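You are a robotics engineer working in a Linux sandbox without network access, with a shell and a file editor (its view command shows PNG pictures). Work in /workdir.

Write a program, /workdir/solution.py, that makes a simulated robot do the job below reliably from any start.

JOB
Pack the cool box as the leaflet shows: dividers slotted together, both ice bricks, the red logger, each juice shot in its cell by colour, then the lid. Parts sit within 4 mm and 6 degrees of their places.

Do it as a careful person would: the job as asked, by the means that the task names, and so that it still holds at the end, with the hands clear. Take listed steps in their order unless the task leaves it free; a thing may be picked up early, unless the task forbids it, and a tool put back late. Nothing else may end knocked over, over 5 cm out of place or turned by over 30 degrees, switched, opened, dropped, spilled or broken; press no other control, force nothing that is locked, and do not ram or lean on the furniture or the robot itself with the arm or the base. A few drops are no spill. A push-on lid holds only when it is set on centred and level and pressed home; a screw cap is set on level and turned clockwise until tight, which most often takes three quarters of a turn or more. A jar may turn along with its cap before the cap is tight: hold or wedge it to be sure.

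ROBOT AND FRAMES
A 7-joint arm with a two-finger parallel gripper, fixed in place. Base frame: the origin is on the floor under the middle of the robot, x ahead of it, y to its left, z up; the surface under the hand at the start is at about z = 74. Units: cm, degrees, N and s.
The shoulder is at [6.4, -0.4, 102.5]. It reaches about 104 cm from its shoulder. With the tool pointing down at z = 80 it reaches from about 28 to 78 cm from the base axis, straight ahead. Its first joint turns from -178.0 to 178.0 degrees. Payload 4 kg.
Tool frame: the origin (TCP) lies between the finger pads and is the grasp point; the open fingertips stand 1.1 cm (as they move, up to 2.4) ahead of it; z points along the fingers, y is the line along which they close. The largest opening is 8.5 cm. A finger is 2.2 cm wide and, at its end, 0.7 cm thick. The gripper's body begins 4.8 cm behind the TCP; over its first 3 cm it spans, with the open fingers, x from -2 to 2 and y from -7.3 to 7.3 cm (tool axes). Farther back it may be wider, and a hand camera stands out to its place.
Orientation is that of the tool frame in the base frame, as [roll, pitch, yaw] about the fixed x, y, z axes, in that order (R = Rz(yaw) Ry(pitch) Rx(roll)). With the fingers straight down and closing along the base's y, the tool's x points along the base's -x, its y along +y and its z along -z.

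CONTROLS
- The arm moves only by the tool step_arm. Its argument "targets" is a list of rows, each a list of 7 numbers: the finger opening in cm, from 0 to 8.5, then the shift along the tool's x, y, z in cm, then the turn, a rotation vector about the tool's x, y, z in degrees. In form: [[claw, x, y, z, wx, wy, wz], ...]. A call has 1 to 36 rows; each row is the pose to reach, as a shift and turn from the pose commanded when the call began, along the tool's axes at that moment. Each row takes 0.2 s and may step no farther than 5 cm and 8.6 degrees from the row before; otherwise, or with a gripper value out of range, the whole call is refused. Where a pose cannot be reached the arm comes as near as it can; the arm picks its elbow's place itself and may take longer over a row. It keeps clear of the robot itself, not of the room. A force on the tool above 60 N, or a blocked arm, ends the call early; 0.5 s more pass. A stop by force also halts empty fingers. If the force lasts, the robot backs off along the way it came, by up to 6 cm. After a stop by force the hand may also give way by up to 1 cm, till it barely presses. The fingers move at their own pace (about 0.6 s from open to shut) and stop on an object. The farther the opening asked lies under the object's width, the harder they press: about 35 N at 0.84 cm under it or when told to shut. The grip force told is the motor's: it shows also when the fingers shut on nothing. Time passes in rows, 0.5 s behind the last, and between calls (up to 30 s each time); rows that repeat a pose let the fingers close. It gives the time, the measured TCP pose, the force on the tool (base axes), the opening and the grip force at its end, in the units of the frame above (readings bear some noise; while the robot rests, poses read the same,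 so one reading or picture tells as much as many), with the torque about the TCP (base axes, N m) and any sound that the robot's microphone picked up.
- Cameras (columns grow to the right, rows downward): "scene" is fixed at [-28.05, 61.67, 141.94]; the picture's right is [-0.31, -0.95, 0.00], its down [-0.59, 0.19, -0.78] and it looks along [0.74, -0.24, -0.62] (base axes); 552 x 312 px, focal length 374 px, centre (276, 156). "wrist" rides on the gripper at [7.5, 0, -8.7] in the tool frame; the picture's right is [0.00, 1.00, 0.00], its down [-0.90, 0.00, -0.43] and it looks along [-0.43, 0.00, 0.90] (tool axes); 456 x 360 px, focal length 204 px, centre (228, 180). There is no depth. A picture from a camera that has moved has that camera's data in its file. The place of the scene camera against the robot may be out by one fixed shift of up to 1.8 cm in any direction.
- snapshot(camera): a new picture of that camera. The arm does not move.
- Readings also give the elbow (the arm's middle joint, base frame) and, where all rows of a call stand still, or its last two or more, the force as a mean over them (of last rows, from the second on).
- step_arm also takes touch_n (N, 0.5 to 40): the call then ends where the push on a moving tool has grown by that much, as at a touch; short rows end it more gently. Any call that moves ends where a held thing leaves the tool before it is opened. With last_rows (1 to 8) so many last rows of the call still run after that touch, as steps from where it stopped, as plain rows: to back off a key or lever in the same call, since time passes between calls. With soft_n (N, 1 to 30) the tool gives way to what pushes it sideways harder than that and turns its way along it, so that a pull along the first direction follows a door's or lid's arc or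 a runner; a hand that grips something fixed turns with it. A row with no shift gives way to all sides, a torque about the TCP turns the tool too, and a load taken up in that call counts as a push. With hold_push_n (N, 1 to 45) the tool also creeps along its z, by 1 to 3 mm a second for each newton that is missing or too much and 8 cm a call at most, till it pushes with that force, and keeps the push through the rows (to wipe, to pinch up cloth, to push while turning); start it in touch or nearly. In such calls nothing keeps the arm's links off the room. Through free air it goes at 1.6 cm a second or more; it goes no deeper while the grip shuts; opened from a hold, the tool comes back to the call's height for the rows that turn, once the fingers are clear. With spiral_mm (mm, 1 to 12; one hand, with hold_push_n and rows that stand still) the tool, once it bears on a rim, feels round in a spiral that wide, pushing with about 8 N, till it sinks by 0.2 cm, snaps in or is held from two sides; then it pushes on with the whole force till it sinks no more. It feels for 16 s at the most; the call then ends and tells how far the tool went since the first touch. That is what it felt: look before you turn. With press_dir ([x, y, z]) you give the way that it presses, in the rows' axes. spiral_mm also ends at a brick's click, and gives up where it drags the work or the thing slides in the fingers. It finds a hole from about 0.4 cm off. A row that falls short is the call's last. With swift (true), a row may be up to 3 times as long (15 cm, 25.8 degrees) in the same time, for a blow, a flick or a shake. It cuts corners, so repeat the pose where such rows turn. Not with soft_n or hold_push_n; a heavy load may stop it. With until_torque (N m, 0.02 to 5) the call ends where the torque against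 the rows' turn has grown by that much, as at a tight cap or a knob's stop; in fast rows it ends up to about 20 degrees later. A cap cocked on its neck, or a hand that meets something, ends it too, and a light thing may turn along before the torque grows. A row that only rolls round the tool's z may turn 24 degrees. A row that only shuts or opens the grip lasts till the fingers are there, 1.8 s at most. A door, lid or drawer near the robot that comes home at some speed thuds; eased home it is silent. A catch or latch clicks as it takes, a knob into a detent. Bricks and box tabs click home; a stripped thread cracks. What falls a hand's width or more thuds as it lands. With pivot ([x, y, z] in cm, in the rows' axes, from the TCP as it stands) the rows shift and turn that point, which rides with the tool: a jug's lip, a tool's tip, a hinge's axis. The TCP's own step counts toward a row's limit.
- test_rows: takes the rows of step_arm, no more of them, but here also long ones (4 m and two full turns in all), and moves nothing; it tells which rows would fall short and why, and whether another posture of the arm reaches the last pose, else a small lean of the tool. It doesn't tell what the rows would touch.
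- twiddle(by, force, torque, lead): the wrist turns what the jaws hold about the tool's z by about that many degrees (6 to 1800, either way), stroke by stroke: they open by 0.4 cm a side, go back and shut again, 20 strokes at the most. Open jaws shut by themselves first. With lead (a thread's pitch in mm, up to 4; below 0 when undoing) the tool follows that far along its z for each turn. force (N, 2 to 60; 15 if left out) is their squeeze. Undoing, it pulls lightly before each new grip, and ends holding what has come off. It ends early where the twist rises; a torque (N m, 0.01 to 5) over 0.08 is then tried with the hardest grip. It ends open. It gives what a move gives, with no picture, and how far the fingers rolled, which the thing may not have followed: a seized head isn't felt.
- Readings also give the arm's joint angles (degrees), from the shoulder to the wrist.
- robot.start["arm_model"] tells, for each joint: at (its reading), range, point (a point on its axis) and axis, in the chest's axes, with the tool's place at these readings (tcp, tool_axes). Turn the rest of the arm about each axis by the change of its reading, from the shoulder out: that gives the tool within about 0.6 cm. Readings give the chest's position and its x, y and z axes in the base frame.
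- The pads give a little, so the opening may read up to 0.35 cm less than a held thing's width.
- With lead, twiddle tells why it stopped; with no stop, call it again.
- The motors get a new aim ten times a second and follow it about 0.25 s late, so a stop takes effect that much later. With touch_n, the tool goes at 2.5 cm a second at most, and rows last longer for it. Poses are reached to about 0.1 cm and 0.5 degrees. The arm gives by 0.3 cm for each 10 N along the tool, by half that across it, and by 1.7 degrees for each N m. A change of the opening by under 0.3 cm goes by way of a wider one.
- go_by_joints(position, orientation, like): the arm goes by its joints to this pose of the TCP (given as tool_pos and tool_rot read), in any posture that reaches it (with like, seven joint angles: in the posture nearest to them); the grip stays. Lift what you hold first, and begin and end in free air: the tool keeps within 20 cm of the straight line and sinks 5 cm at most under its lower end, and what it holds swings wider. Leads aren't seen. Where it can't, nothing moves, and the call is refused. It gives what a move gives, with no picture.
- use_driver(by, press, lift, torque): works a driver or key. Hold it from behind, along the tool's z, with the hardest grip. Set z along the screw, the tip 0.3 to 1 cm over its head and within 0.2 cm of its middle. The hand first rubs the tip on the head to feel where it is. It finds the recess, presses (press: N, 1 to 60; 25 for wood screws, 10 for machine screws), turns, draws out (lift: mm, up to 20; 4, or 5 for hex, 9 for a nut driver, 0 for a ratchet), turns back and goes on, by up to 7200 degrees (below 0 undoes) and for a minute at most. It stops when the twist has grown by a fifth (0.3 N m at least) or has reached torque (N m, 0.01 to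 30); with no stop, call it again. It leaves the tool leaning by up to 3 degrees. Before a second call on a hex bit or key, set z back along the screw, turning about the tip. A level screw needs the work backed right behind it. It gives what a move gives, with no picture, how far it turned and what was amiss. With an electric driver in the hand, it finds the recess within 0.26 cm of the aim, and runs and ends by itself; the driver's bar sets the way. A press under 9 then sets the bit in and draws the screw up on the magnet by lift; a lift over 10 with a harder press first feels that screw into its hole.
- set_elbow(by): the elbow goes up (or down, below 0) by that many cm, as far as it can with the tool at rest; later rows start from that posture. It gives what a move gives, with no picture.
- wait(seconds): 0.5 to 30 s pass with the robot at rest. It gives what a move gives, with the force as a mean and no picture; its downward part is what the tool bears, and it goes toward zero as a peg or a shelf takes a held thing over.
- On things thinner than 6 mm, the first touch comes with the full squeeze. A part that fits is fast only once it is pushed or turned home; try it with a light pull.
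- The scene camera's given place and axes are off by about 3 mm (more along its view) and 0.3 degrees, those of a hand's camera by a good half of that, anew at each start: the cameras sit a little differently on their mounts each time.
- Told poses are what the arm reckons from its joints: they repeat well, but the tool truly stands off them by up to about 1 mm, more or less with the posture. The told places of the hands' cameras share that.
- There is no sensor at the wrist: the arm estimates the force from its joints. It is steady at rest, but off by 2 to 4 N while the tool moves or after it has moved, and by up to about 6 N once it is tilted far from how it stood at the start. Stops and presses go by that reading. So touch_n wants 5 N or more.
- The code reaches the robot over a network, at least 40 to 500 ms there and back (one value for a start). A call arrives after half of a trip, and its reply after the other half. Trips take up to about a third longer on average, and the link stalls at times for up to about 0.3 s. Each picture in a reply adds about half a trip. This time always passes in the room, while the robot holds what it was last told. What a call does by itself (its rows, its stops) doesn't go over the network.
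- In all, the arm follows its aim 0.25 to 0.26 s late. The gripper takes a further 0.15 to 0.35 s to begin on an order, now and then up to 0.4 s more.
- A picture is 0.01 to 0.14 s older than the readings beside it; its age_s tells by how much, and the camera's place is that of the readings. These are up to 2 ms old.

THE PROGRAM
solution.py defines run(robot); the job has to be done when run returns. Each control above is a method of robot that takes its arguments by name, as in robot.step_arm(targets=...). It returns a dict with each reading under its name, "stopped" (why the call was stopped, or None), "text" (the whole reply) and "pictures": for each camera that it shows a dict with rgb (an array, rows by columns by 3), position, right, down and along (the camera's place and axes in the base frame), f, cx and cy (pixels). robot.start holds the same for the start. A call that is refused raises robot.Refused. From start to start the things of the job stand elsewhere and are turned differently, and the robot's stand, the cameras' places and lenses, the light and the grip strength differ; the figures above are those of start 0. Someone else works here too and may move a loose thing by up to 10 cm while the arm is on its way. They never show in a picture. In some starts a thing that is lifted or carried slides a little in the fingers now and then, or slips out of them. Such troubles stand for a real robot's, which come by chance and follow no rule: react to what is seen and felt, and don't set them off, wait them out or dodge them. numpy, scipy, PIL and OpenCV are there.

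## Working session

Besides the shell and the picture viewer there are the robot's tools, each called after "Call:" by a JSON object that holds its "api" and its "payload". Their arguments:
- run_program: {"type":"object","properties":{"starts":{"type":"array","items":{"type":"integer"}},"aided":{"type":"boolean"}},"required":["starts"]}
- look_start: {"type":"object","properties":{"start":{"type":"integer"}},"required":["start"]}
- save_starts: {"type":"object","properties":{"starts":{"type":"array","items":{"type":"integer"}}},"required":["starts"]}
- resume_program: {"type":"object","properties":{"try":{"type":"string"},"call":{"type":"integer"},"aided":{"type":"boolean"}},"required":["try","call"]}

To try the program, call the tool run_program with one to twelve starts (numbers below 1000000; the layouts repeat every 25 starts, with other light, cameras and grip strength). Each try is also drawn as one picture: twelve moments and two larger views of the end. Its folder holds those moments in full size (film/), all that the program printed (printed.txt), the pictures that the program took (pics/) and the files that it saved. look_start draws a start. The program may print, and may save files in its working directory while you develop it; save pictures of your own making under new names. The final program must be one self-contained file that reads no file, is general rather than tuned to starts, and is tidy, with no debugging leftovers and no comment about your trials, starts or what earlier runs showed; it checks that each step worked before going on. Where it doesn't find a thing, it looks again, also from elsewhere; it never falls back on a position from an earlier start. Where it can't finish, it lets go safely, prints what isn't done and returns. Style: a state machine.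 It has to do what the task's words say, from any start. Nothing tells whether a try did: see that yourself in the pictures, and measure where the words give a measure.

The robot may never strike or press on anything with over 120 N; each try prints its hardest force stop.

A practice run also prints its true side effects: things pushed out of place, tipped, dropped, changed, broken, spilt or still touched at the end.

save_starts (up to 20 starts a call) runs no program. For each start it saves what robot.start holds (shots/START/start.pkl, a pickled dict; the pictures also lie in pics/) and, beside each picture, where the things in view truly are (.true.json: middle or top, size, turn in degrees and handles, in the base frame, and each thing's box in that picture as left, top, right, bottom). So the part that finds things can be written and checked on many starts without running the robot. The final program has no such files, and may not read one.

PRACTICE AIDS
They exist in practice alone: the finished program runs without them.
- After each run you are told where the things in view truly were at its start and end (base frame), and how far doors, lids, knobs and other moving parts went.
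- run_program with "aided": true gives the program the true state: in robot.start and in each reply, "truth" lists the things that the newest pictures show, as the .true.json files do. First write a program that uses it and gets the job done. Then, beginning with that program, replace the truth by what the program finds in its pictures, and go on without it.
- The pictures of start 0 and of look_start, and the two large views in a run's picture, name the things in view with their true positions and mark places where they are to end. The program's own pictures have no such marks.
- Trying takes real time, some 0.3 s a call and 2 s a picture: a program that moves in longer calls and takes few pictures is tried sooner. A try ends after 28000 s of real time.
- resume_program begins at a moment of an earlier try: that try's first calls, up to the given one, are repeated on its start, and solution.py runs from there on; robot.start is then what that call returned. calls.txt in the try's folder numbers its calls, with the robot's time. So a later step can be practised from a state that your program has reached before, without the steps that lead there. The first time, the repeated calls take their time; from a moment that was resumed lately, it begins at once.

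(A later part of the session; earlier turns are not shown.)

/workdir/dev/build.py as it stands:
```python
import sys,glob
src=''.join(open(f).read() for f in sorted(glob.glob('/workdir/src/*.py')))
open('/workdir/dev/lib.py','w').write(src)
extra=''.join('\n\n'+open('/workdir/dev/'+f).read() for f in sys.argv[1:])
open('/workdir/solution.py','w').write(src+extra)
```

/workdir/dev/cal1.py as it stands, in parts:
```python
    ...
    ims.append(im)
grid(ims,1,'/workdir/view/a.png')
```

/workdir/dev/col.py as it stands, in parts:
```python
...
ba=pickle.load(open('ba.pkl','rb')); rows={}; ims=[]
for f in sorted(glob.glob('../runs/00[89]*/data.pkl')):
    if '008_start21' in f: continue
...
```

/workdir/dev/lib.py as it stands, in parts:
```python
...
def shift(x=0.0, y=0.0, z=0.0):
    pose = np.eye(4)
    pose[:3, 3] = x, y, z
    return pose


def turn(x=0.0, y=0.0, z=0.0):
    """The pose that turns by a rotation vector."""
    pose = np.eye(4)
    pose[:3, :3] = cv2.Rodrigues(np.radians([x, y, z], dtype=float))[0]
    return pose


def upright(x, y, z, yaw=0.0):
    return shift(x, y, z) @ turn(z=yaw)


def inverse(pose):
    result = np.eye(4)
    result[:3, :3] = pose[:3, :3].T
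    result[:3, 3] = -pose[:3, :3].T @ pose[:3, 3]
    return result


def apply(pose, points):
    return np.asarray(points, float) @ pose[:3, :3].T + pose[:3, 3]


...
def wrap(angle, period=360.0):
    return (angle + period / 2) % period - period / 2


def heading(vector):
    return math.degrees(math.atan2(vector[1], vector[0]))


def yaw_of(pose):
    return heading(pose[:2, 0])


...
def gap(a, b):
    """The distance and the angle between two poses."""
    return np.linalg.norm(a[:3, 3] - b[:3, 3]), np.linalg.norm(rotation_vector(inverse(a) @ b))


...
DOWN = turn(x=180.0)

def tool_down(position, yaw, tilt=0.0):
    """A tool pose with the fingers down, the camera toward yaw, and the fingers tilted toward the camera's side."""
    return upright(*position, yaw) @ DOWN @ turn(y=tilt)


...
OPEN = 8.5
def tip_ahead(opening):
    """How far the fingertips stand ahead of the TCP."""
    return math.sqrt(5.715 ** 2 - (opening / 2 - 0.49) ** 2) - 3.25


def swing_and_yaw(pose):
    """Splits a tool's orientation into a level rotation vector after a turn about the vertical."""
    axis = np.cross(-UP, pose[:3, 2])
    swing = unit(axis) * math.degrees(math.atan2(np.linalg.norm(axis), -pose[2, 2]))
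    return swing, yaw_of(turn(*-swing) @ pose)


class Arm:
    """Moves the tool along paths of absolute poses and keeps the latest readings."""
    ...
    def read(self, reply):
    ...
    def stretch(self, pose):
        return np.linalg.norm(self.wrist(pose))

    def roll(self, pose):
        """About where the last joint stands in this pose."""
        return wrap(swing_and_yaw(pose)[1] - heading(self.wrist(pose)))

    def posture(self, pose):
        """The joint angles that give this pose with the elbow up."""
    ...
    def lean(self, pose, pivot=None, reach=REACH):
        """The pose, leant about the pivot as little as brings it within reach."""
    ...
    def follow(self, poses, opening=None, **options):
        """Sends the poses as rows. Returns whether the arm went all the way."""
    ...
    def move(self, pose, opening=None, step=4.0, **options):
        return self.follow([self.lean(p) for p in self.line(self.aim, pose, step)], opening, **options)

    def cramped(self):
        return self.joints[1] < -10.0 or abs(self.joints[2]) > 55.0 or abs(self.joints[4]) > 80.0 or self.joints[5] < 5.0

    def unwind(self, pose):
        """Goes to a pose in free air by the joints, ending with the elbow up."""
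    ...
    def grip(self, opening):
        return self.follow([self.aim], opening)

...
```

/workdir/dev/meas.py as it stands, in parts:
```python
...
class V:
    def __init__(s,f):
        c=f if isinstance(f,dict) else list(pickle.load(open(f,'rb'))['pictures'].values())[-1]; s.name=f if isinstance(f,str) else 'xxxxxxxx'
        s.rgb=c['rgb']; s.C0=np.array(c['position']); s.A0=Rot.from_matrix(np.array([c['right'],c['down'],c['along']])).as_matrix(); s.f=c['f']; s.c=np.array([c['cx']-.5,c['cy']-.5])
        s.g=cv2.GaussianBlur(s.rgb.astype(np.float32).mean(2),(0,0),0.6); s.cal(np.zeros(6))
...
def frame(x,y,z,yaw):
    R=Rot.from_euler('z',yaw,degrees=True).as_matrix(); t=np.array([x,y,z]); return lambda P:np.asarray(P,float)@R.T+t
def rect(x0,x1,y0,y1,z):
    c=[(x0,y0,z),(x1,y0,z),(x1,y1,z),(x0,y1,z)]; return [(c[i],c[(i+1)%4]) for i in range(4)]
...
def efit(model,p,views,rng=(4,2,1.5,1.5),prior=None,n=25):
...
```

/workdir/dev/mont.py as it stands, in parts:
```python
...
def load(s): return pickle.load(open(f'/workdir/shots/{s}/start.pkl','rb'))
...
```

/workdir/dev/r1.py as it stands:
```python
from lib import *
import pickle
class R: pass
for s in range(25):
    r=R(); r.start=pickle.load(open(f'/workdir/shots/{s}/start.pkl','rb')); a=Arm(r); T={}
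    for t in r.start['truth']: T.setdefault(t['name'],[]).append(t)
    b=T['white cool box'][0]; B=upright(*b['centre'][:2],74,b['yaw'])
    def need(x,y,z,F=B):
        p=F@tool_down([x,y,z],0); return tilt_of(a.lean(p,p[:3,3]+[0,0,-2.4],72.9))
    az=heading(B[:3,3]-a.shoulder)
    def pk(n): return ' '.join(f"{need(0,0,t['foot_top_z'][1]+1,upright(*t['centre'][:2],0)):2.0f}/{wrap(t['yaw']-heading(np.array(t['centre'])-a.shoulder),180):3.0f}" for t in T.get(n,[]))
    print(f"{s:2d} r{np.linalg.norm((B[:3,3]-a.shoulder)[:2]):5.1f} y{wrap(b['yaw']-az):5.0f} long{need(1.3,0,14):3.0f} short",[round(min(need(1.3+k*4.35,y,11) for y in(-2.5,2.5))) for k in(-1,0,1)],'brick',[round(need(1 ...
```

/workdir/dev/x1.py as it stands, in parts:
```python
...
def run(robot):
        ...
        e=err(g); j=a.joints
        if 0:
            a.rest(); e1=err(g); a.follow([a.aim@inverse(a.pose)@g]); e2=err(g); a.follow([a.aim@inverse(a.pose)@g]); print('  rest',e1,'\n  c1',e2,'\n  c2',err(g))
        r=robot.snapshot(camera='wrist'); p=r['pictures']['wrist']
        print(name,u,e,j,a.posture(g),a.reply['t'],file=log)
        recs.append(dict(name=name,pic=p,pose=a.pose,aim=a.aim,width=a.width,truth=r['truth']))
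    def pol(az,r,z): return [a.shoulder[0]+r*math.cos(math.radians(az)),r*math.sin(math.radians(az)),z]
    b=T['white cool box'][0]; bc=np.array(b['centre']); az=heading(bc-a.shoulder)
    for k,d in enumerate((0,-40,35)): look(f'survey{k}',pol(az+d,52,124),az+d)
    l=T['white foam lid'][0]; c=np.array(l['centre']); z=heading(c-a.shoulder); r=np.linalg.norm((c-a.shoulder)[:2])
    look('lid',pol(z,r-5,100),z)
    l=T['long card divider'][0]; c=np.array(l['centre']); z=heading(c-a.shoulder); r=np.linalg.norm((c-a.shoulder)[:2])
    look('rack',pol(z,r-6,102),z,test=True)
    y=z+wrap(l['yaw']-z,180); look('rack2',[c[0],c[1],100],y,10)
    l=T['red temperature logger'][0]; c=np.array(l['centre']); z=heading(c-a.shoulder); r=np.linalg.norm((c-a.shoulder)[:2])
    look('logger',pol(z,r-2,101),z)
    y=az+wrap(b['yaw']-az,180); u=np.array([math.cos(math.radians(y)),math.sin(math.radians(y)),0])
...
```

```bash
cd /workdir/dev && ls ../shots/3/pics && sed -i "s|for t in r.start\['truth'\]:|for t in json.load(open(glob.glob(f'/workdir/shots/{s}/pics/*scene.true.json')[0]))['things']:|; s|import pickle|import pickle,json,glob|" r1.py && python3 r1.py
```

```text
000_scene.json
000_scene.png
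000_scene.true.json
000_wrist.json
000_wrist.png
000_wrist.true.json
 0 r 58.8 y -160 long  0 short [0, 0, 0] brick [0, 0] log 0 shot 0 lid 0 | lid 18/ 61 br  0/-68  7/-70 lg  0/-33 L  0/ 69
 1 r 58.1 y  176 long  0 short [0, 0, 0] brick [0, 0] log 0 shot 0 lid 0 | lid 20/-37 br  0/-76  3/-77 lg  0/ -5 L  0/ 61
 2 r 68.5 y   -0 long  0 short [0, 0, 4] brick [0, 0] log 0 shot 12 lid 0 | lid 20/ 18 br  3/-73 13/-75 lg  0/-22 L  0/ 61
 3 r 66.9 y   -8 long  0 short [0, 0, 1] brick [0, 0] log 0 shot 10 lid 0 | lid 20/-56 br  0/-72  5/-74 lg  0/ 84 L  0/ 58
 4 r 64.3 y   94 long  0 short [0, 0, 0] brick [0, 0] log 0 shot 0 lid 0 | lid  3/ 58 br  0/-71  0/-72 lg  0/ 58 L  0/ 56
 5 r 60.7 y -174 long  0 short [0, 0, 0] brick [0, 0] log 0 shot 0 lid 0 | lid  8/-14 br  0/-68  7/-70 lg  0/ 19 L  0/ 63
 6 r 61.3 y   -2 long  0 short [0, 0, 0] brick [0, 0] log 0 shot 0 lid 0 | lid  7/ 13 br  0/-67  0/-69 lg  0/-72 L  0/ 53
 7 r 61.1 y    8 long  0 short [0, 0, 0] brick [0, 0] log 0 shot 0 lid 0 | lid  0/ 80 br  0/-68  0/-70 lg  0/-44 L  0/ 65
 8 r 66.9 y  -12 long  0 short [0, 0, 1] brick [0, 0] log 0 shot 10 lid 0 | lid  0/ -7 br  0/-63  3/-65 lg  0/ 40 L  0/ 60
 9 r 67.5 y    5 long  0 short [0, 0, 2] brick [0, 0] log 0 shot 11 lid 0 | lid  7/ 65 br  0/-68  7/-70 lg  0/ 39 L  0/ 63
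10 r 71.9 y   -9 long  4 short [0, 2, 9] brick [2, 5] log 0 shot 18 lid 2 | lid 22/ 55 br  6/-70 15/-71 lg  0/ 76 L  0/ 62
11 r 63.2 y    7 long  0 short [0, 0, 0] brick [0, 0] log 0 shot 3 lid 0 | lid  1/ -6 br  0/-63  3/-65 lg  0/ 67 L  0/ 75
12 r 56.6 y    4 long  0 short [0, 0, 0] brick [0, 0] log 0 shot 0 lid 0 | lid  0/ 86 br  0/-65  0/-67 lg  0/-68 L  0/ 69
13 r 69.9 y    7 long  0 short [0, 0, 6] brick [1, 0] log 0 shot 15 lid 0 | lid 12/-70 br  0/-72  3/-73 lg  0/-16 L  0/ 61
14 r 72.7 y    2 long  5 short [0, 4, 11] brick [5, 5] log 0 shot 19 lid 4 | lid  4/ 87 br  0/-67  8/-69 lg  0/ 33 L  0/ 65
15 r 56.4 y    5 long  0 short [0, 0, 0] brick [0, 0] log 0 shot 0 lid 0 | lid  0/-23 br  0/-61  0/-63 lg  0/ -8 L  0/ 63
16 r 67.3 y   -7 long  0 short [0, 0, 2] brick [0, 0] log 0 shot 10 lid 0 | lid 23/-45 br  0/-81  1/-81 lg  0/-52 L  0/ 55
17 r 70.6 y   19 long  1 short [0, 0, 6] brick [4, 0] log 0 shot 16 lid 0 | lid  7/ -5 br  1/-65 11/-67 lg  0/ 51 L  0/ 73
18 r 52.7 y   82 long  0 short [0, 0, 0] brick [0, 0] log 0 shot 0 lid 0 | lid  2/ 66 br  0/-71  0/-72 lg  0/ 69 L  0/ 55
19 r 61.6 y    9 long  0 short [0, 0, 0] brick [0, 0] log 0 shot 1 lid 0 | lid  0/-22 br  0/-63  3/-65 lg  0/ 89 L  0/ 66
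20 r 70.8 y   -2 long  2 short [0, 1, 8] brick [1, 2] log 0 shot 16 lid 1 | lid  2/ 83 br  2/-64 11/-66 lg  0/-30 L  0/ 55
21 r 52.6 y  -15 long  0 short [0, 0, 0] brick [0, 0] log 0 shot 0 lid 0 | lid  0/ 71 br  0/-69  0/-71 lg  0/ 41 L  0/ 55
22 r 59.7 y  175 long  0 short [0, 0, 0] brick [0, 0] log 0 shot 0 lid 0 | lid 10/-40 br  0/-75  0/-77 lg  0/ 58 L  0/ 52
23 r 59.7 y    3 long  0 short [0, 0, 0] brick [0, 0] log 0 shot 0 lid 0 | lid  0/ 18 br  0/-69  0/-71 lg  0/ 63 L  0/ 49
24 r 59.2 y   -3 long  0 short [0, 0, 0] brick [0, 0] log 0 shot 0 lid 0 | lid  0/ 53 br  0/-69  0/-71 lg  0/-60 L  0/ 36
```

```bash
cd /workdir && cat > dev/x2.py <<'E'
import pickle,time
np.set_printoptions(precision=2,suppress=True,linewidth=160)
SIZE=dict(long=(17.4,.3,6.2),short=(8.5,.3,6.2),brick=(16.8,2,8.8),logger=(3.4,1.6,8.2),shot=(3.8,3.8,8.5),lid=(23.4,17.2,4.3))
def kind_of(n):
    for k in('long','short','brick','logger','shot','lid','box'):
        if k in n: return k
def run(robot):
    a=Arm(robot); recs=[]; log=open('log.txt','w'); things=[]
    def P(*x): print(*x,file=log,flush=True)
    def merge(tr):
        for t in tr:
            if not any(u['name']==t['name'] and np.linalg.norm(np.subtract(u['centre'],t['centre']))<1.5 for u in things): things.append(t)
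    def snap(name,**k):
        r=robot.snapshot(camera='wrist'); recs.append(dict(name=name,pic=r['pictures']['wrist'],pose=a.pose,aim=a.aim,width=a.width,opening=a.opening,truth=r['truth'],**k)); return r['truth']
    def look(name,c,yaw,tilt=25.5):
        g=tool_down([0,0,0],yaw,tilt); g=shift(*(np.array(c)-g[:3,:3]@[7.5,0,-8.63]))@g; g=a.lean(g)
        if not (a.cramped() and a.unwind(g)): a.move(g,OPEN)
        return snap(name)
    def pol(az,r,z): return [a.shoulder[0]+r*math.cos(math.radians(az)),r*math.sin(math.radians(az)),z]
    merge(robot.start['truth'])
    b=[t for t in things if 'box' in t['name']][0]; az=heading(np.array(b['centre'])-a.shoulder)
    for k,d in enumerate((0,-40,35)): merge(look(f'survey{k}',pol(az+d,52,124),az+d))
    B=upright(*b['centre'][:2],74,b['yaw'])
    import sys; sys.path.insert(0,'/workdir/dev'); import meas
    def fitbox(vs,p0):
        def model(p):
            F=meas.frame(p[0],p[1],85.4,p[2]); return [F(s) for s in meas.rect(-10.085,10.085,-6.985,6.985,0)],p[3:]
        return meas.efit(model,p0,[meas.V(r['pic']) for r in vs],rng=(4,3,2,1.5),prior=lambda p:p[3:]*1.0)
    y=az+wrap(b['yaw']-az,180); bc=np.array(b['centre'])*[1,1,0]
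    look('box0',bc+[0,0,106],y,20);look('box1',bc+[0,0,106],y+90,20);look('box2',bc+[0,0,106],y-90,20)
    p=fitbox(recs,[*bc[:2],b['yaw'],0,0,0,0,0,0]); P(p,b); B=upright(p[0],p[1],74,p[2])
    def take(n):
        c=[t for t in things if n in t['name']]; t=min(c,key=lambda t:np.linalg.norm(np.array(t['centre'])-a.shoulder)); things.remove(t); return t
    def job(n,x,y,yaw,gx,gy,psis,tilts,depth,w,wide,flips=(0,180),short_of=0,ok=lambda T:True):
        t=take(n); k=kind_of(t['name']); h=SIZE[k][2]; tip=tip_ahead(w)
        O=upright(*t['centre'][:2],t['foot_top_z'][1],t['yaw']); best=None
        for ps,ti,fl,sx,sy in itertools.product(psis,tilts,flips,(1,-1),(1,-1)):
            G=shift(gx*sx,gy*sy,-depth)@turn(z=ps)@DOWN@turn(y=ti)@shift(z=-tip)
            D=B@upright(x,y,(1.6 if k!='lid' else 10.2)+h,yaw+fl)
            if not ok(inverse(B)@D@G): continue
            c=abs(ti-(12 if k in('shot','long','lid') else 0))*.05
            for Q,wq in((O@G,1),(shift(z=88+h-O[2,3])@O@G,.3),(D@G,1),(shift(z=88+h-D[2,3])@D@G,.3)):
                c+=wq*max(0,a.stretch(Q)-72.3)+max(0,abs(a.roll(Q))-135)+abs(a.roll(Q))*.002+max(0,25-a.posture(Q)[5])
            if best is None or c<best[0]: best=c,G,D,(ps,ti,fl,sx,sy)
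        c,G,D,ch=best; P('==',n,round(c,2),ch,t['centre'],t['yaw'])
        def at(Q): return a.lean(Q@G,apply(Q,[0,0,-h]))
        pre=a.lean(shift(z=depth+4)@O@G)
        up=a.aim.copy(); up[2,3]=max(up[2,3],94); a.move(up,OPEN); hi=pre.copy(); hi[2,3]=max(hi[2,3],92); a.move(hi); a.move(pre)
        tr=snap(k+'_pre',O=O,G=G); tt=[u for u in tr if u['name']==t['name']]
        if tt:
            u=min(tt,key=lambda u:np.linalg.norm(np.subtract(u['centre'],t['centre'])))
            if np.linalg.norm(np.subtract(u['centre'],t['centre']))>.3: P('MOVED',u)
        a.grip(wide); a.move(O@G,step=2,touch_n=12); P('down',a.stopped,a.force,gap(a.pose,O@G))
        a.grip(0); P('grip',a.width,a.reply['finger_force'],a.force); snap(k+'_grip',O=O,G=G)
        a.follow([at(shift(z=z)@O) for z in np.r_[.5,1.5,np.linspace(3,88+h-O[2,3],4)]]); P('lift',a.stopped,a.width)
        a.move(at(shift(z=88+h-D[2,3])@D)); P('carry',a.stopped,a.width)
        a.move(at(shift(z=86+h-D[2,3])@D)); snap(k+'_hover',O=O,G=G,D=D,B=B)
        zs=np.arange(86+h-D[2,3]-1,short_of+.2,-1.0)
        okk=a.follow([at(shift(z=z)@D) for z in [*zs,short_of+.1]],touch_n=8)
        P('lower',a.stopped,a.force,'left',(inverse(D)@a.pose@inverse(G))[:3,3],a.width); snap(k+'_low',O=O,G=G,D=D,B=B)
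        if k=='lid':
            a.follow([a.aim]*8,hold_push_n=30); P('press',a.reply['text'],(inverse(D)@a.pose@inverse(G))[:3,3])
        a.grip(w+.7); a.move(shift(z=7)@a.aim,step=2); P('off',a.stopped)
        tr=look(k+'_after',bc+[0,0,104],swing_and_yaw(a.aim)[1],20)
        for u in tr:
            q=apply(inverse(B),u['centre'])
            if abs(q[0])<12 and abs(q[1])<9 and (u['name']==t['name'] or 'box' in u['name']): P('   ',u['name'],q,round(wrap(u['yaw']-yaw_of(B),180),1),u['tilt'])
        P('t',a.reply['t'])
    try:
        job('long',1.3,0,0,0,0,(0,180),range(0,26,5),2.2,.3,2.4)
        for x in(1.3,5.65,-3.05): job('short',x,0,90,2.2,0,(0,180),(0,5,10),1.8,.3,2.4)
        for y in(5.88,-5.88): job('brick',1.3,y,0,0,.35,(90,-90),range(0,21,5),1.2,1.7,4.5,ok=lambda T:abs(T[1,3])<5.8)
        job('logger',-9.1,0,90,0,.55,(90,-90),range(0,21,5),1.6,3.4,6,ok=lambda T:T[0,3]>-9)
        for i,row in enumerate((('purple','orange','orange','purple'),('orange','green','green','orange'))):
            for j,n in enumerate(row): job(n,1.3+(j-1.5)*4.35,2.3-4.6*i,0,0,0,range(0,360,15),range(0,26,5),1.3,2.7,4.6,flips=range(0,360,15),ok=lambda T:abs(T[1,1])>.98)
        job('lid',0,0,0,0,0,(0,180),range(0,26,5),1.6,2.2,6)
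    finally:
        pickle.dump(dict(start=robot.start,recs=recs),open('data.pkl','wb'))
E
python3 dev/build.py x2.py
```

```text
(no output)
```

Call:
{"api": "run_program", "payload": {"starts": [24], "aided": true}}

```text
start 24: the program crashed; ended at 354 s after 194 calls; force stops 0; side effects: none; picture: runs/010_start24/film.png
truly, at the start (base frame, cm): white cool box middle [46.2, 43.4, 79.7], turned 44.0 degrees; white foam lid middle [32.4, 66.5, 76.1], turned 121.0 degrees; long card divider middle [16.2, 53.2, 77.9], turned -65.0 degrees; short card divider middle [10.6, 56.8, 77.9], turned -65.0 degrees; short card divider middle [15.4, 46.5, 77.9], turned -65.0 degrees; short card divider middle [7.3, 55.3, 77.9], turned -65.0 degrees; red temperature logger middle [33.0, 34.4, 78.1], turned 172.0 degrees; blue ice brick middle [60.1, 24.5, 78.8], turned -45.0 degrees; blue ice brick middle [64.3, 28.7, 78.8], turned -45.0 degrees; orange juice shot middle [52.9, 21.2, 78.6], turned -45.0 degrees; green juice shot middle [32.7, 22.7, 78.2], turned -14.0 degrees; green juice shot middle [56.9, 17.3, 78.6], turned 29.0 degrees; orange juice shot middle [67.4, 6.4, 78.2], turned -128.0 degrees; purple juice shot middle [46.6, 14.6, 78.6], turned -142.0 degrees; orange juice shot middle [46.5, 6.4, 78.2], turned -143.0 degrees; orange juice shot middle [48.9, 25.2, 78.6], turned 177.0 degrees
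truly, at the end (base frame, cm): white cool box middle [46.1, 43.4, 79.7], turned 44.0 degrees; white foam lid middle [32.4, 66.5, 76.1], turned 121.0 degrees; long card divider middle [47.0, 44.3, 78.7], turned -136.0 degrees; short card divider middle [43.8, 41.3, 78.7], turned -46.0 degrees; short card divider middle [47.0, 44.3, 78.7], turned -46.0 degrees; short card divider middle [50.2, 47.3, 78.7], turned -46.0 degrees; red temperature logger middle [39.5, 37.1, 79.7], turned 134.0 degrees; blue ice brick middle [43.0, 48.6, 80.0], turned 44.0 degrees; blue ice brick middle [51.2, 40.0, 80.0], turned -136.0 degrees; orange juice shot middle [52.9, 21.2, 78.6], turned -45.0 degrees; green juice shot middle [32.7, 22.7, 78.2], turned -14.0 degrees; green juice shot middle [56.8, 17.3, 78.6], turned 29.0 degrees; orange juice shot middle [67.4, 6.4, 78.2], turned -128.0 degrees; purple juice shot middle [40.8, 41.5, 79.8], turned -122.0 degrees; orange juice shot middle [43.9, 44.5, 79.8], turned -136.0 degrees; orange juice shot middle [47.2, 47.4, 79.8], turned -166.0 degrees
Traceback (most recent call last):
  File "solution.py", line 298, in run
    for j,n in enumerate(row): job(n,1.3+(j-1.5)*4.35,2.3-4.6*i,0,0,0,range(0,360,15),range(0,26,5),1.3,2.7,4.6,flips=range(0,360,15),ok=lambda T:abs(T[1,1])>.98)
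                               ~~~^^^^^^^^^^^^^^^^^^^^^^^^^^^^^^^^^^^^^^^^^^^^^^^^^^^^^^^^^^^^^^^^^^^^^^^^^^^^^^^^^^^^^^^^^^^^^^^^^^^^^^^^^^^^^^^^^^^^^^^^^^^^^^^^
  File "solution.py", line 258, in job
    t=take(n); k=kind_of(t['name']); h=SIZE[k][2]; tip=tip_ahead(w)
  File "solution.py", line 256, in take
    c=[t for t in things if n in t['name']]; t=min(c,key=lambda t:np.linalg.norm(np.array(t['centre'])-a.shoulder)); things.remove(t); return t
                                               ~~~^^^^^^^^^^^^^^^^^^^^^^^^^^^^^^^^^^^^^^^^^^^^^^^^^^^^^^^^^^^^^^^^^
ValueError: min() iterable argument is empty
```

```bash
cd /workdir && cat runs/010_start24/log.txt | cut -c1-200; cat > dev/sh.py <<'E'
import sys,pickle,cv2,numpy as np,re
# sh.py run regex cols scale [max] [skip]
d=pickle.load(open(f'/workdir/runs/{sys.argv[1]}/data.pkl','rb')); cols=int(sys.argv[3]); sc=float(sys.argv[4]); ims=[]
for i,r in enumerate(d['recs']):
    if re.search(sys.argv[2],f"{i}:{r['name']}"):
        im=cv2.resize(r['pic']['rgb'][:,:,::-1],None,fx=sc,fy=sc,interpolation=cv2.INTER_CUBIC if sc>1 else cv2.INTER_AREA).copy(); cv2.putText(im,f"{i}:{r['name']}",(5,15),0,.5,(0,255,255),1); ims.append(im)
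k=int(sys.argv[6]) if len(sys.argv)>6 else 0
ims=ims[k:k+(int(sys.argv[5]) if len(sys.argv)>5 else 16)]
while len(ims)%cols: ims.append(ims[0]*0)
cv2.imwrite('/workdir/view/a.png',np.vstack([np.hstack(ims[i:i+cols]) for i in range(0,len(ims),cols)]))
E
python3 dev/sh.py 010_start24 ':(long|short|brick|logger|shot)_(pre|hover|low|after)' 4 1 40 && python3 dev/sh.py 010_start24 '^(6|8|9|10|16|18|19|20|26|28|29|30|36|38|39|40):' 4 1
```

```text
[46.186 43.376 43.696 -0.115 -0.153 -0.193  0.046  0.057  0.011] {'name': 'white cool box', 'centre': [46.2, 43.4, 79.7], 'size': [23.4, 17.2, 11.4], 'yaw': 44.0, 'tilt': 0, 'foot_top_z': [74.0, 85.4]
== long 0.27 (180, 10, 180, 1, 1) [16.2, 53.2, 77.9] -65.0
down None [-1.5  1.5  1. ] (np.float64(0.06792914149544048), np.float64(0.09999999999999452))
grip 0.27 29.7 [-1.5  1.4  0.5]
lift None 0.27
carry None 0.27
lower None [-1.8  0.8  2.5] left [ 0.014 -0.014  0.051] 0.27
off None
    white cool box [-0.046  0.077  5.7  ] 0.3 0
    long card divider [1.299 0.037 4.7  ] 0.3 0
t 63.9
== short 0.48 (180, 0, 180, -1, 1) [15.4, 46.5, 77.9] -65.0
down None [-1.1  1.3  1.7] (np.float64(0.05682370394392247), np.float64(0.10000000000000325))
grip 0.27 29.8 [-0.6  1.6  1.4]
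lift None 0.27
carry None 0.27
lower None [-1.2  0.7  0.7] left [ 0.004 -0.035  0.057] 0.27
off None
    white cool box [-0.046  0.077  5.7  ] 0.3 0
    short card divider [1.227 0.106 4.7  ] -89.7 0
t 95.1
== short 0.44 (180, 0, 180, -1, 1) [7.3, 55.3, 77.9] -65.0
down None [ 1.   2.3 -0.2] (np.float64(0.06991513409897433), np.float64(0.09999999999999379))
grip 0.27 29.9 [ 0.9  2.2 -0.5]
lift None 0.27
carry None 0.27
lower None [-1.   1.5  0.4] left [-0.028 -0.04  -0.015] 0.27
off None
    white cool box [-0.046  0.077  5.7  ] 0.3 0
    short card divider [1.227 0.106 4.7  ] -89.7 0
    short card divider [5.613 0.064 4.7  ] -89.7 0
t 127.5
== short 0.45 (180, 0, 180, -1, 1) [10.6, 56.8, 77.9] -65.0
down None [0.  0.6 2.5] (np.float64(0.09083973088409061), np.float64(0.1414213472624308))
grip 0.27 29.4 [0.2 0.6 2.2]
lift None 0.27
carry None 0.27
lower None [-1.6  0.6  0.7] left [-0.033 -0.039  0.043] 0.27
off None
    white cool box [-0.046  0.077  5.7  ] 0.3 0
    short card divider [-3.16   0.148  4.7  ] -89.7 0
    short card divider [1.227 0.106 4.7  ] -89.7 0
    short card divider [5.613 0.064 4.7  ] -89.7 0
t 159.4
== brick 0.41 (90, 0, 0, 1, -1) [60.1, 24.5, 78.8] -45.0
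down None [-0.1  0.8  1.1] (np.float64(0.13696353510900094), np.float64(0.3317413324360751))
grip 1.68 34.2 [0.4 0.7 0.3]
lift None 1.68
carry None 1.68
lower None [-0.7  0.  -0.7] left [-0.044  0.011  0.007] 1.68
off None
    white cool box [-0.046  0.077  5.7  ] 0.3 0
    blue ice brick [1.233 6.047 6.   ] 0.3 0
t 191.7
== brick 0.43 (90, 0, 180, 1, -1) [64.3, 28.7, 78.8] -45.0
down None [-0.9 -0.1  1. ] (np.float64(0.06937730327523327), np.float64(0.22360677504513038))
grip 1.68 34.8 [ 0.4 -1.1  0.7]
lift None 1.68
carry None 1.68
lower None [-1.6  0.1 -1.4] left [ 0.034 -0.011  0.015] 1.68
off None
    white cool box [-0.046  0.077  5.7  ] 0.3 0
    blue ice brick [1.233 6.047 6.   ] 0.3 0
    blue ice brick [ 1.293 -5.905  6.   ] 0.3 0
t 224.1
== logger 0.14 (-90, 0, 0, 1, -1) [33.0, 34.4, 78.1] 172.0
down None [-2.1 -0.4  8.6] (np.float64(0.22164235533333523), np.float64(0.44721341386100194))
grip 3.4 35.1 [-0.1  0.9  4.9]
lift None 3.4
carry None 3.4
lower None [-1.4  0.6  4.8] left [-0.034  0.009  0.255] 3.4
off None
    white cool box [-0.046  0.077  5.7  ] 0.3 0
    red temperature logger [-9.17   0.082  5.7  ] -89.7 0
t 256.0
== purple 0.14 (165, 10, 195, 1, 1) [46.6, 14.6, 78.6] -142.0
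down None [-1.7  3.6  1.2] (np.float64(0.14220455708252458), np.float64(0.22360677504513063))
grip 2.72 34.5 [-1.7  3.9  0.4]
lift None 2.72
carry None 2.72
lower None [0.2 0.3 1.8] left [ 0.072 -0.025  0.027] 2.72
off None
    white cool box [-0.046  0.077  5.7  ] 0.3 0
    purple juice shot [-5.19   2.365  5.8  ] 14.3 0
t 288.4
== orange 0.26 (180, 10, 180, 1, 1) [46.5, 6.4, 78.2] -143.0
down None [0.  0.6 0.5] (np.float64(0.09942053637639152), np.float64(0.31125087450371686))
grip 2.75 34.6 [-0.3  1.  -0.2]
lift None 2.75
carry None 2.75
lower None [-0.6  0.4  0.2] left [ 0.067 -0.034 -0.044] 2.75
off None
    white cool box [-0.046  0.077  5.7  ] 0.3 0
    orange juice shot [-0.877  2.392  5.8  ] 0.3 0
t 321.8
== orange 0.14 (210, 10, 150, 1, 1) [48.9, 25.2, 78.6] 177.0
down None [ 0.4  1.7 -0.1] (np.float64(0.07927183893382146), np.float64(0.2518701272085824))
grip 2.72 34.6 [ 0.6  1.7 -0.2]
lift None 2.72
carry None 2.72
lower None [ 1.  -0.3  0.2] left [ 0.029  0.048 -0.003] 2.72
off None
    white cool box [-0.046  0.077  5.7  ] 0.3 0
    orange juice shot [-0.877  2.392  5.8  ] 0.3 0
    orange juice shot [3.513 2.209 5.8  ] -29.7 0
t 353.2
```

View /workdir/view/a.png

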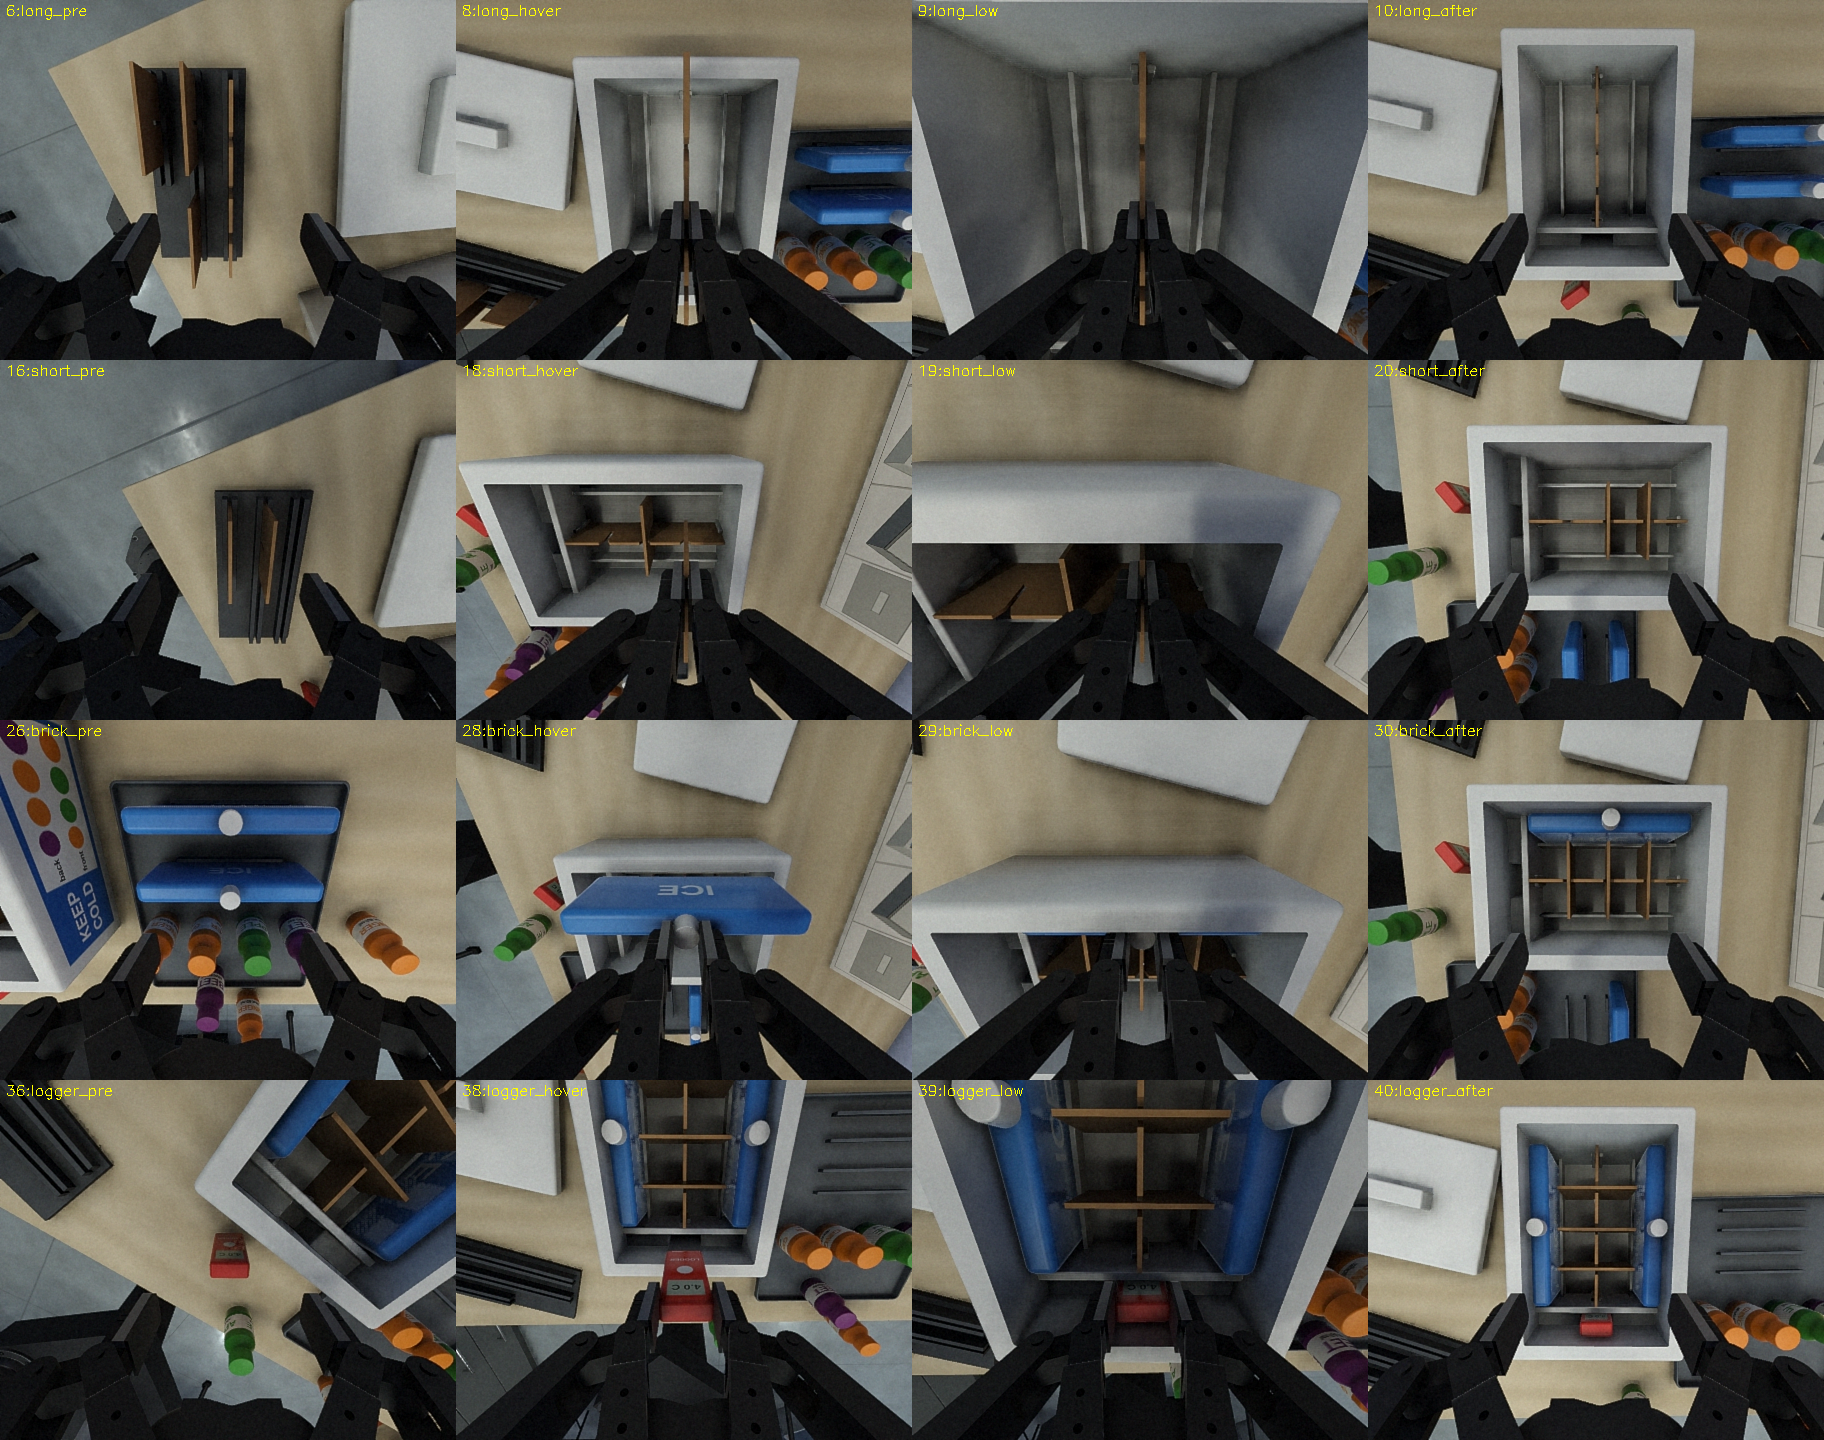

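```bash
cd /workdir/dev && cat > r2.py <<'E'
from lib import *
import pickle,json,glob
ims=[]
for s in range(65):
    st=pickle.load(open(f'/workdir/shots/{s}/start.pkl','rb'))
    b=[t for t in json.load(open(glob.glob(f'/workdir/shots/{s}/pics/*scene.true.json')[0]))['things'] if 'box' in t['name']][0]
    B=upright(*b['centre'][:2],74,b['yaw'])
    for c in st['pictures'].values():
        q=apply(inverse(B),c['position'])
        if q[1]>-14: continue
        x,z=np.meshgrid(np.linspace(-11.7,11.7,190),np.linspace(11.4,0,92)); X=apply(B,np.stack([x,x*0-8.6,z],-1))-c['position']
        d=X@np.array(c['along']); u=X@np.array(c['right'])/d*c['f']+c['cx']-.5; v=X@np.array(c['down'])/d*c['f']+c['cy']-.5
        im=cv2.remap(c['rgb'][:,:,::-1].copy(),u.astype('f'),v.astype('f'),cv2.INTER_CUBIC); im=np.clip(im*(230/max(1,np.percentile(im,95))),0,255).astype('u1')
        cv2.putText(im,f'{s}/{s%25}',(2,10),0,.4,(0,0,255),1); ims.append(im)
print(len(ims))
while len(ims)%8: ims.append(ims[0]*0)
cv2.imwrite('/workdir/view/a.png',np.vstack([np.hstack(ims[i:i+8]) for i in range(0,len(ims),8)]))
E
python3 r2.py
```

```text
55
```

View /workdir/view/a.png

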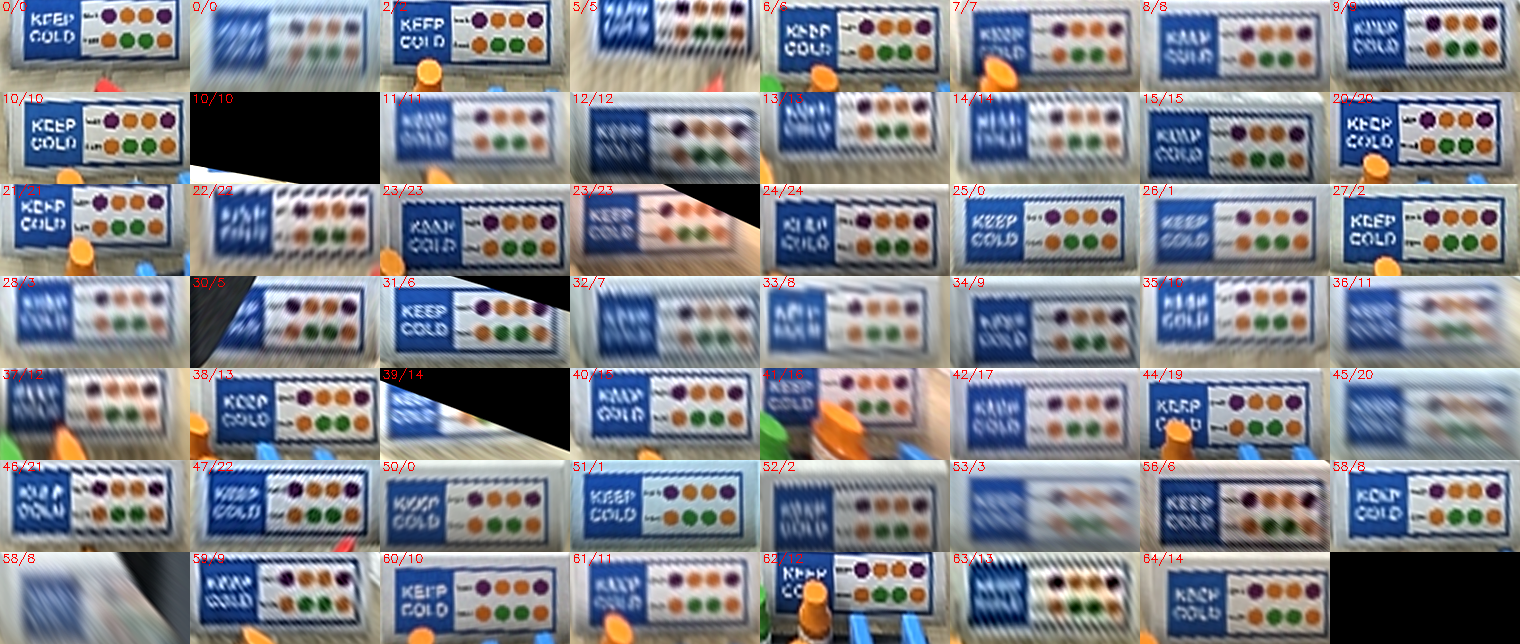

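```bash
cd /workdir && python3 - <<'E'
s=open('dev/x2.py').read()
s=s.replace("""        c=[t for t in things if n in t['name']]; t=min(c""","""        c=[t for t in things if n in t['name']]
        if not c: return None
        t=min(c""")
s=s.replace("""        t=take(n); k=kind_of""","""        t=again or take(n)
        if t is None: P('MISSING',n); return
        k=kind_of""").replace("ok=lambda T:True):","ok=lambda T:True,again=None):")
s=s.replace("""            if np.linalg.norm(np.subtract(u['centre'],t['centre']))>.3: P('MOVED',u)
""","""            if np.linalg.norm(np.subtract(u['centre'],t['centre']))>.3:
                print('MOVED',t['name'],t['centre'],t['yaw'],u['centre'],u['yaw'],a.reply['t'])
                if not again: return job(n,x,y,yaw,gx,gy,psis,tilts,depth,w,wide,flips,short_of,ok,u)
        if k in('brick','shot'): merge([u for u in tr if 'shot' in u['name'] and np.abs(apply(inverse(B),u['centre'])[:2]/[12,9]).max()>1 and np.linalg.norm(np.subtract(u['centre'],t['centre']))>2])
""")
s=s.replace("""snap(k+'_hover',O=O,G=G,D=D,B=B)
""","""tr=snap(k+'_hover',O=O,G=G,D=D,B=B)
        H=a.pose@inverse(G); tt=[apply(inverse(H),u['centre'])+[0,0,h/2] for u in tr if u['name']==t['name']]; q=min(tt,key=np.linalg.norm) if tt else np.ones(3)*99; P('inhand',q)
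        if np.linalg.norm(q)>.22 or abs(a.width-w)>.3: print('INHAND',n,q,a.width,a.reply['t'])
        for u in tr:
            if 'box' in u['name'] and np.linalg.norm(u['centre'][:2]-B[:2,3])>.25: print('BOXMOVED',n,u['centre'],u['yaw'],B[:2,3],yaw_of(B))
""")
s=s.replace("""        if k=='lid':
""","""        if a.stopped: print('STOP',n,a.stopped,(inverse(D)@a.pose@inverse(G))[:3,3])
        if k=='lid':
""")
s=s.replace("        job('lid',","        job('lid',")
open('dev/x2.py','w').write(s)
E
python3 dev/build.py x2.py
```

```text
(no output)
```

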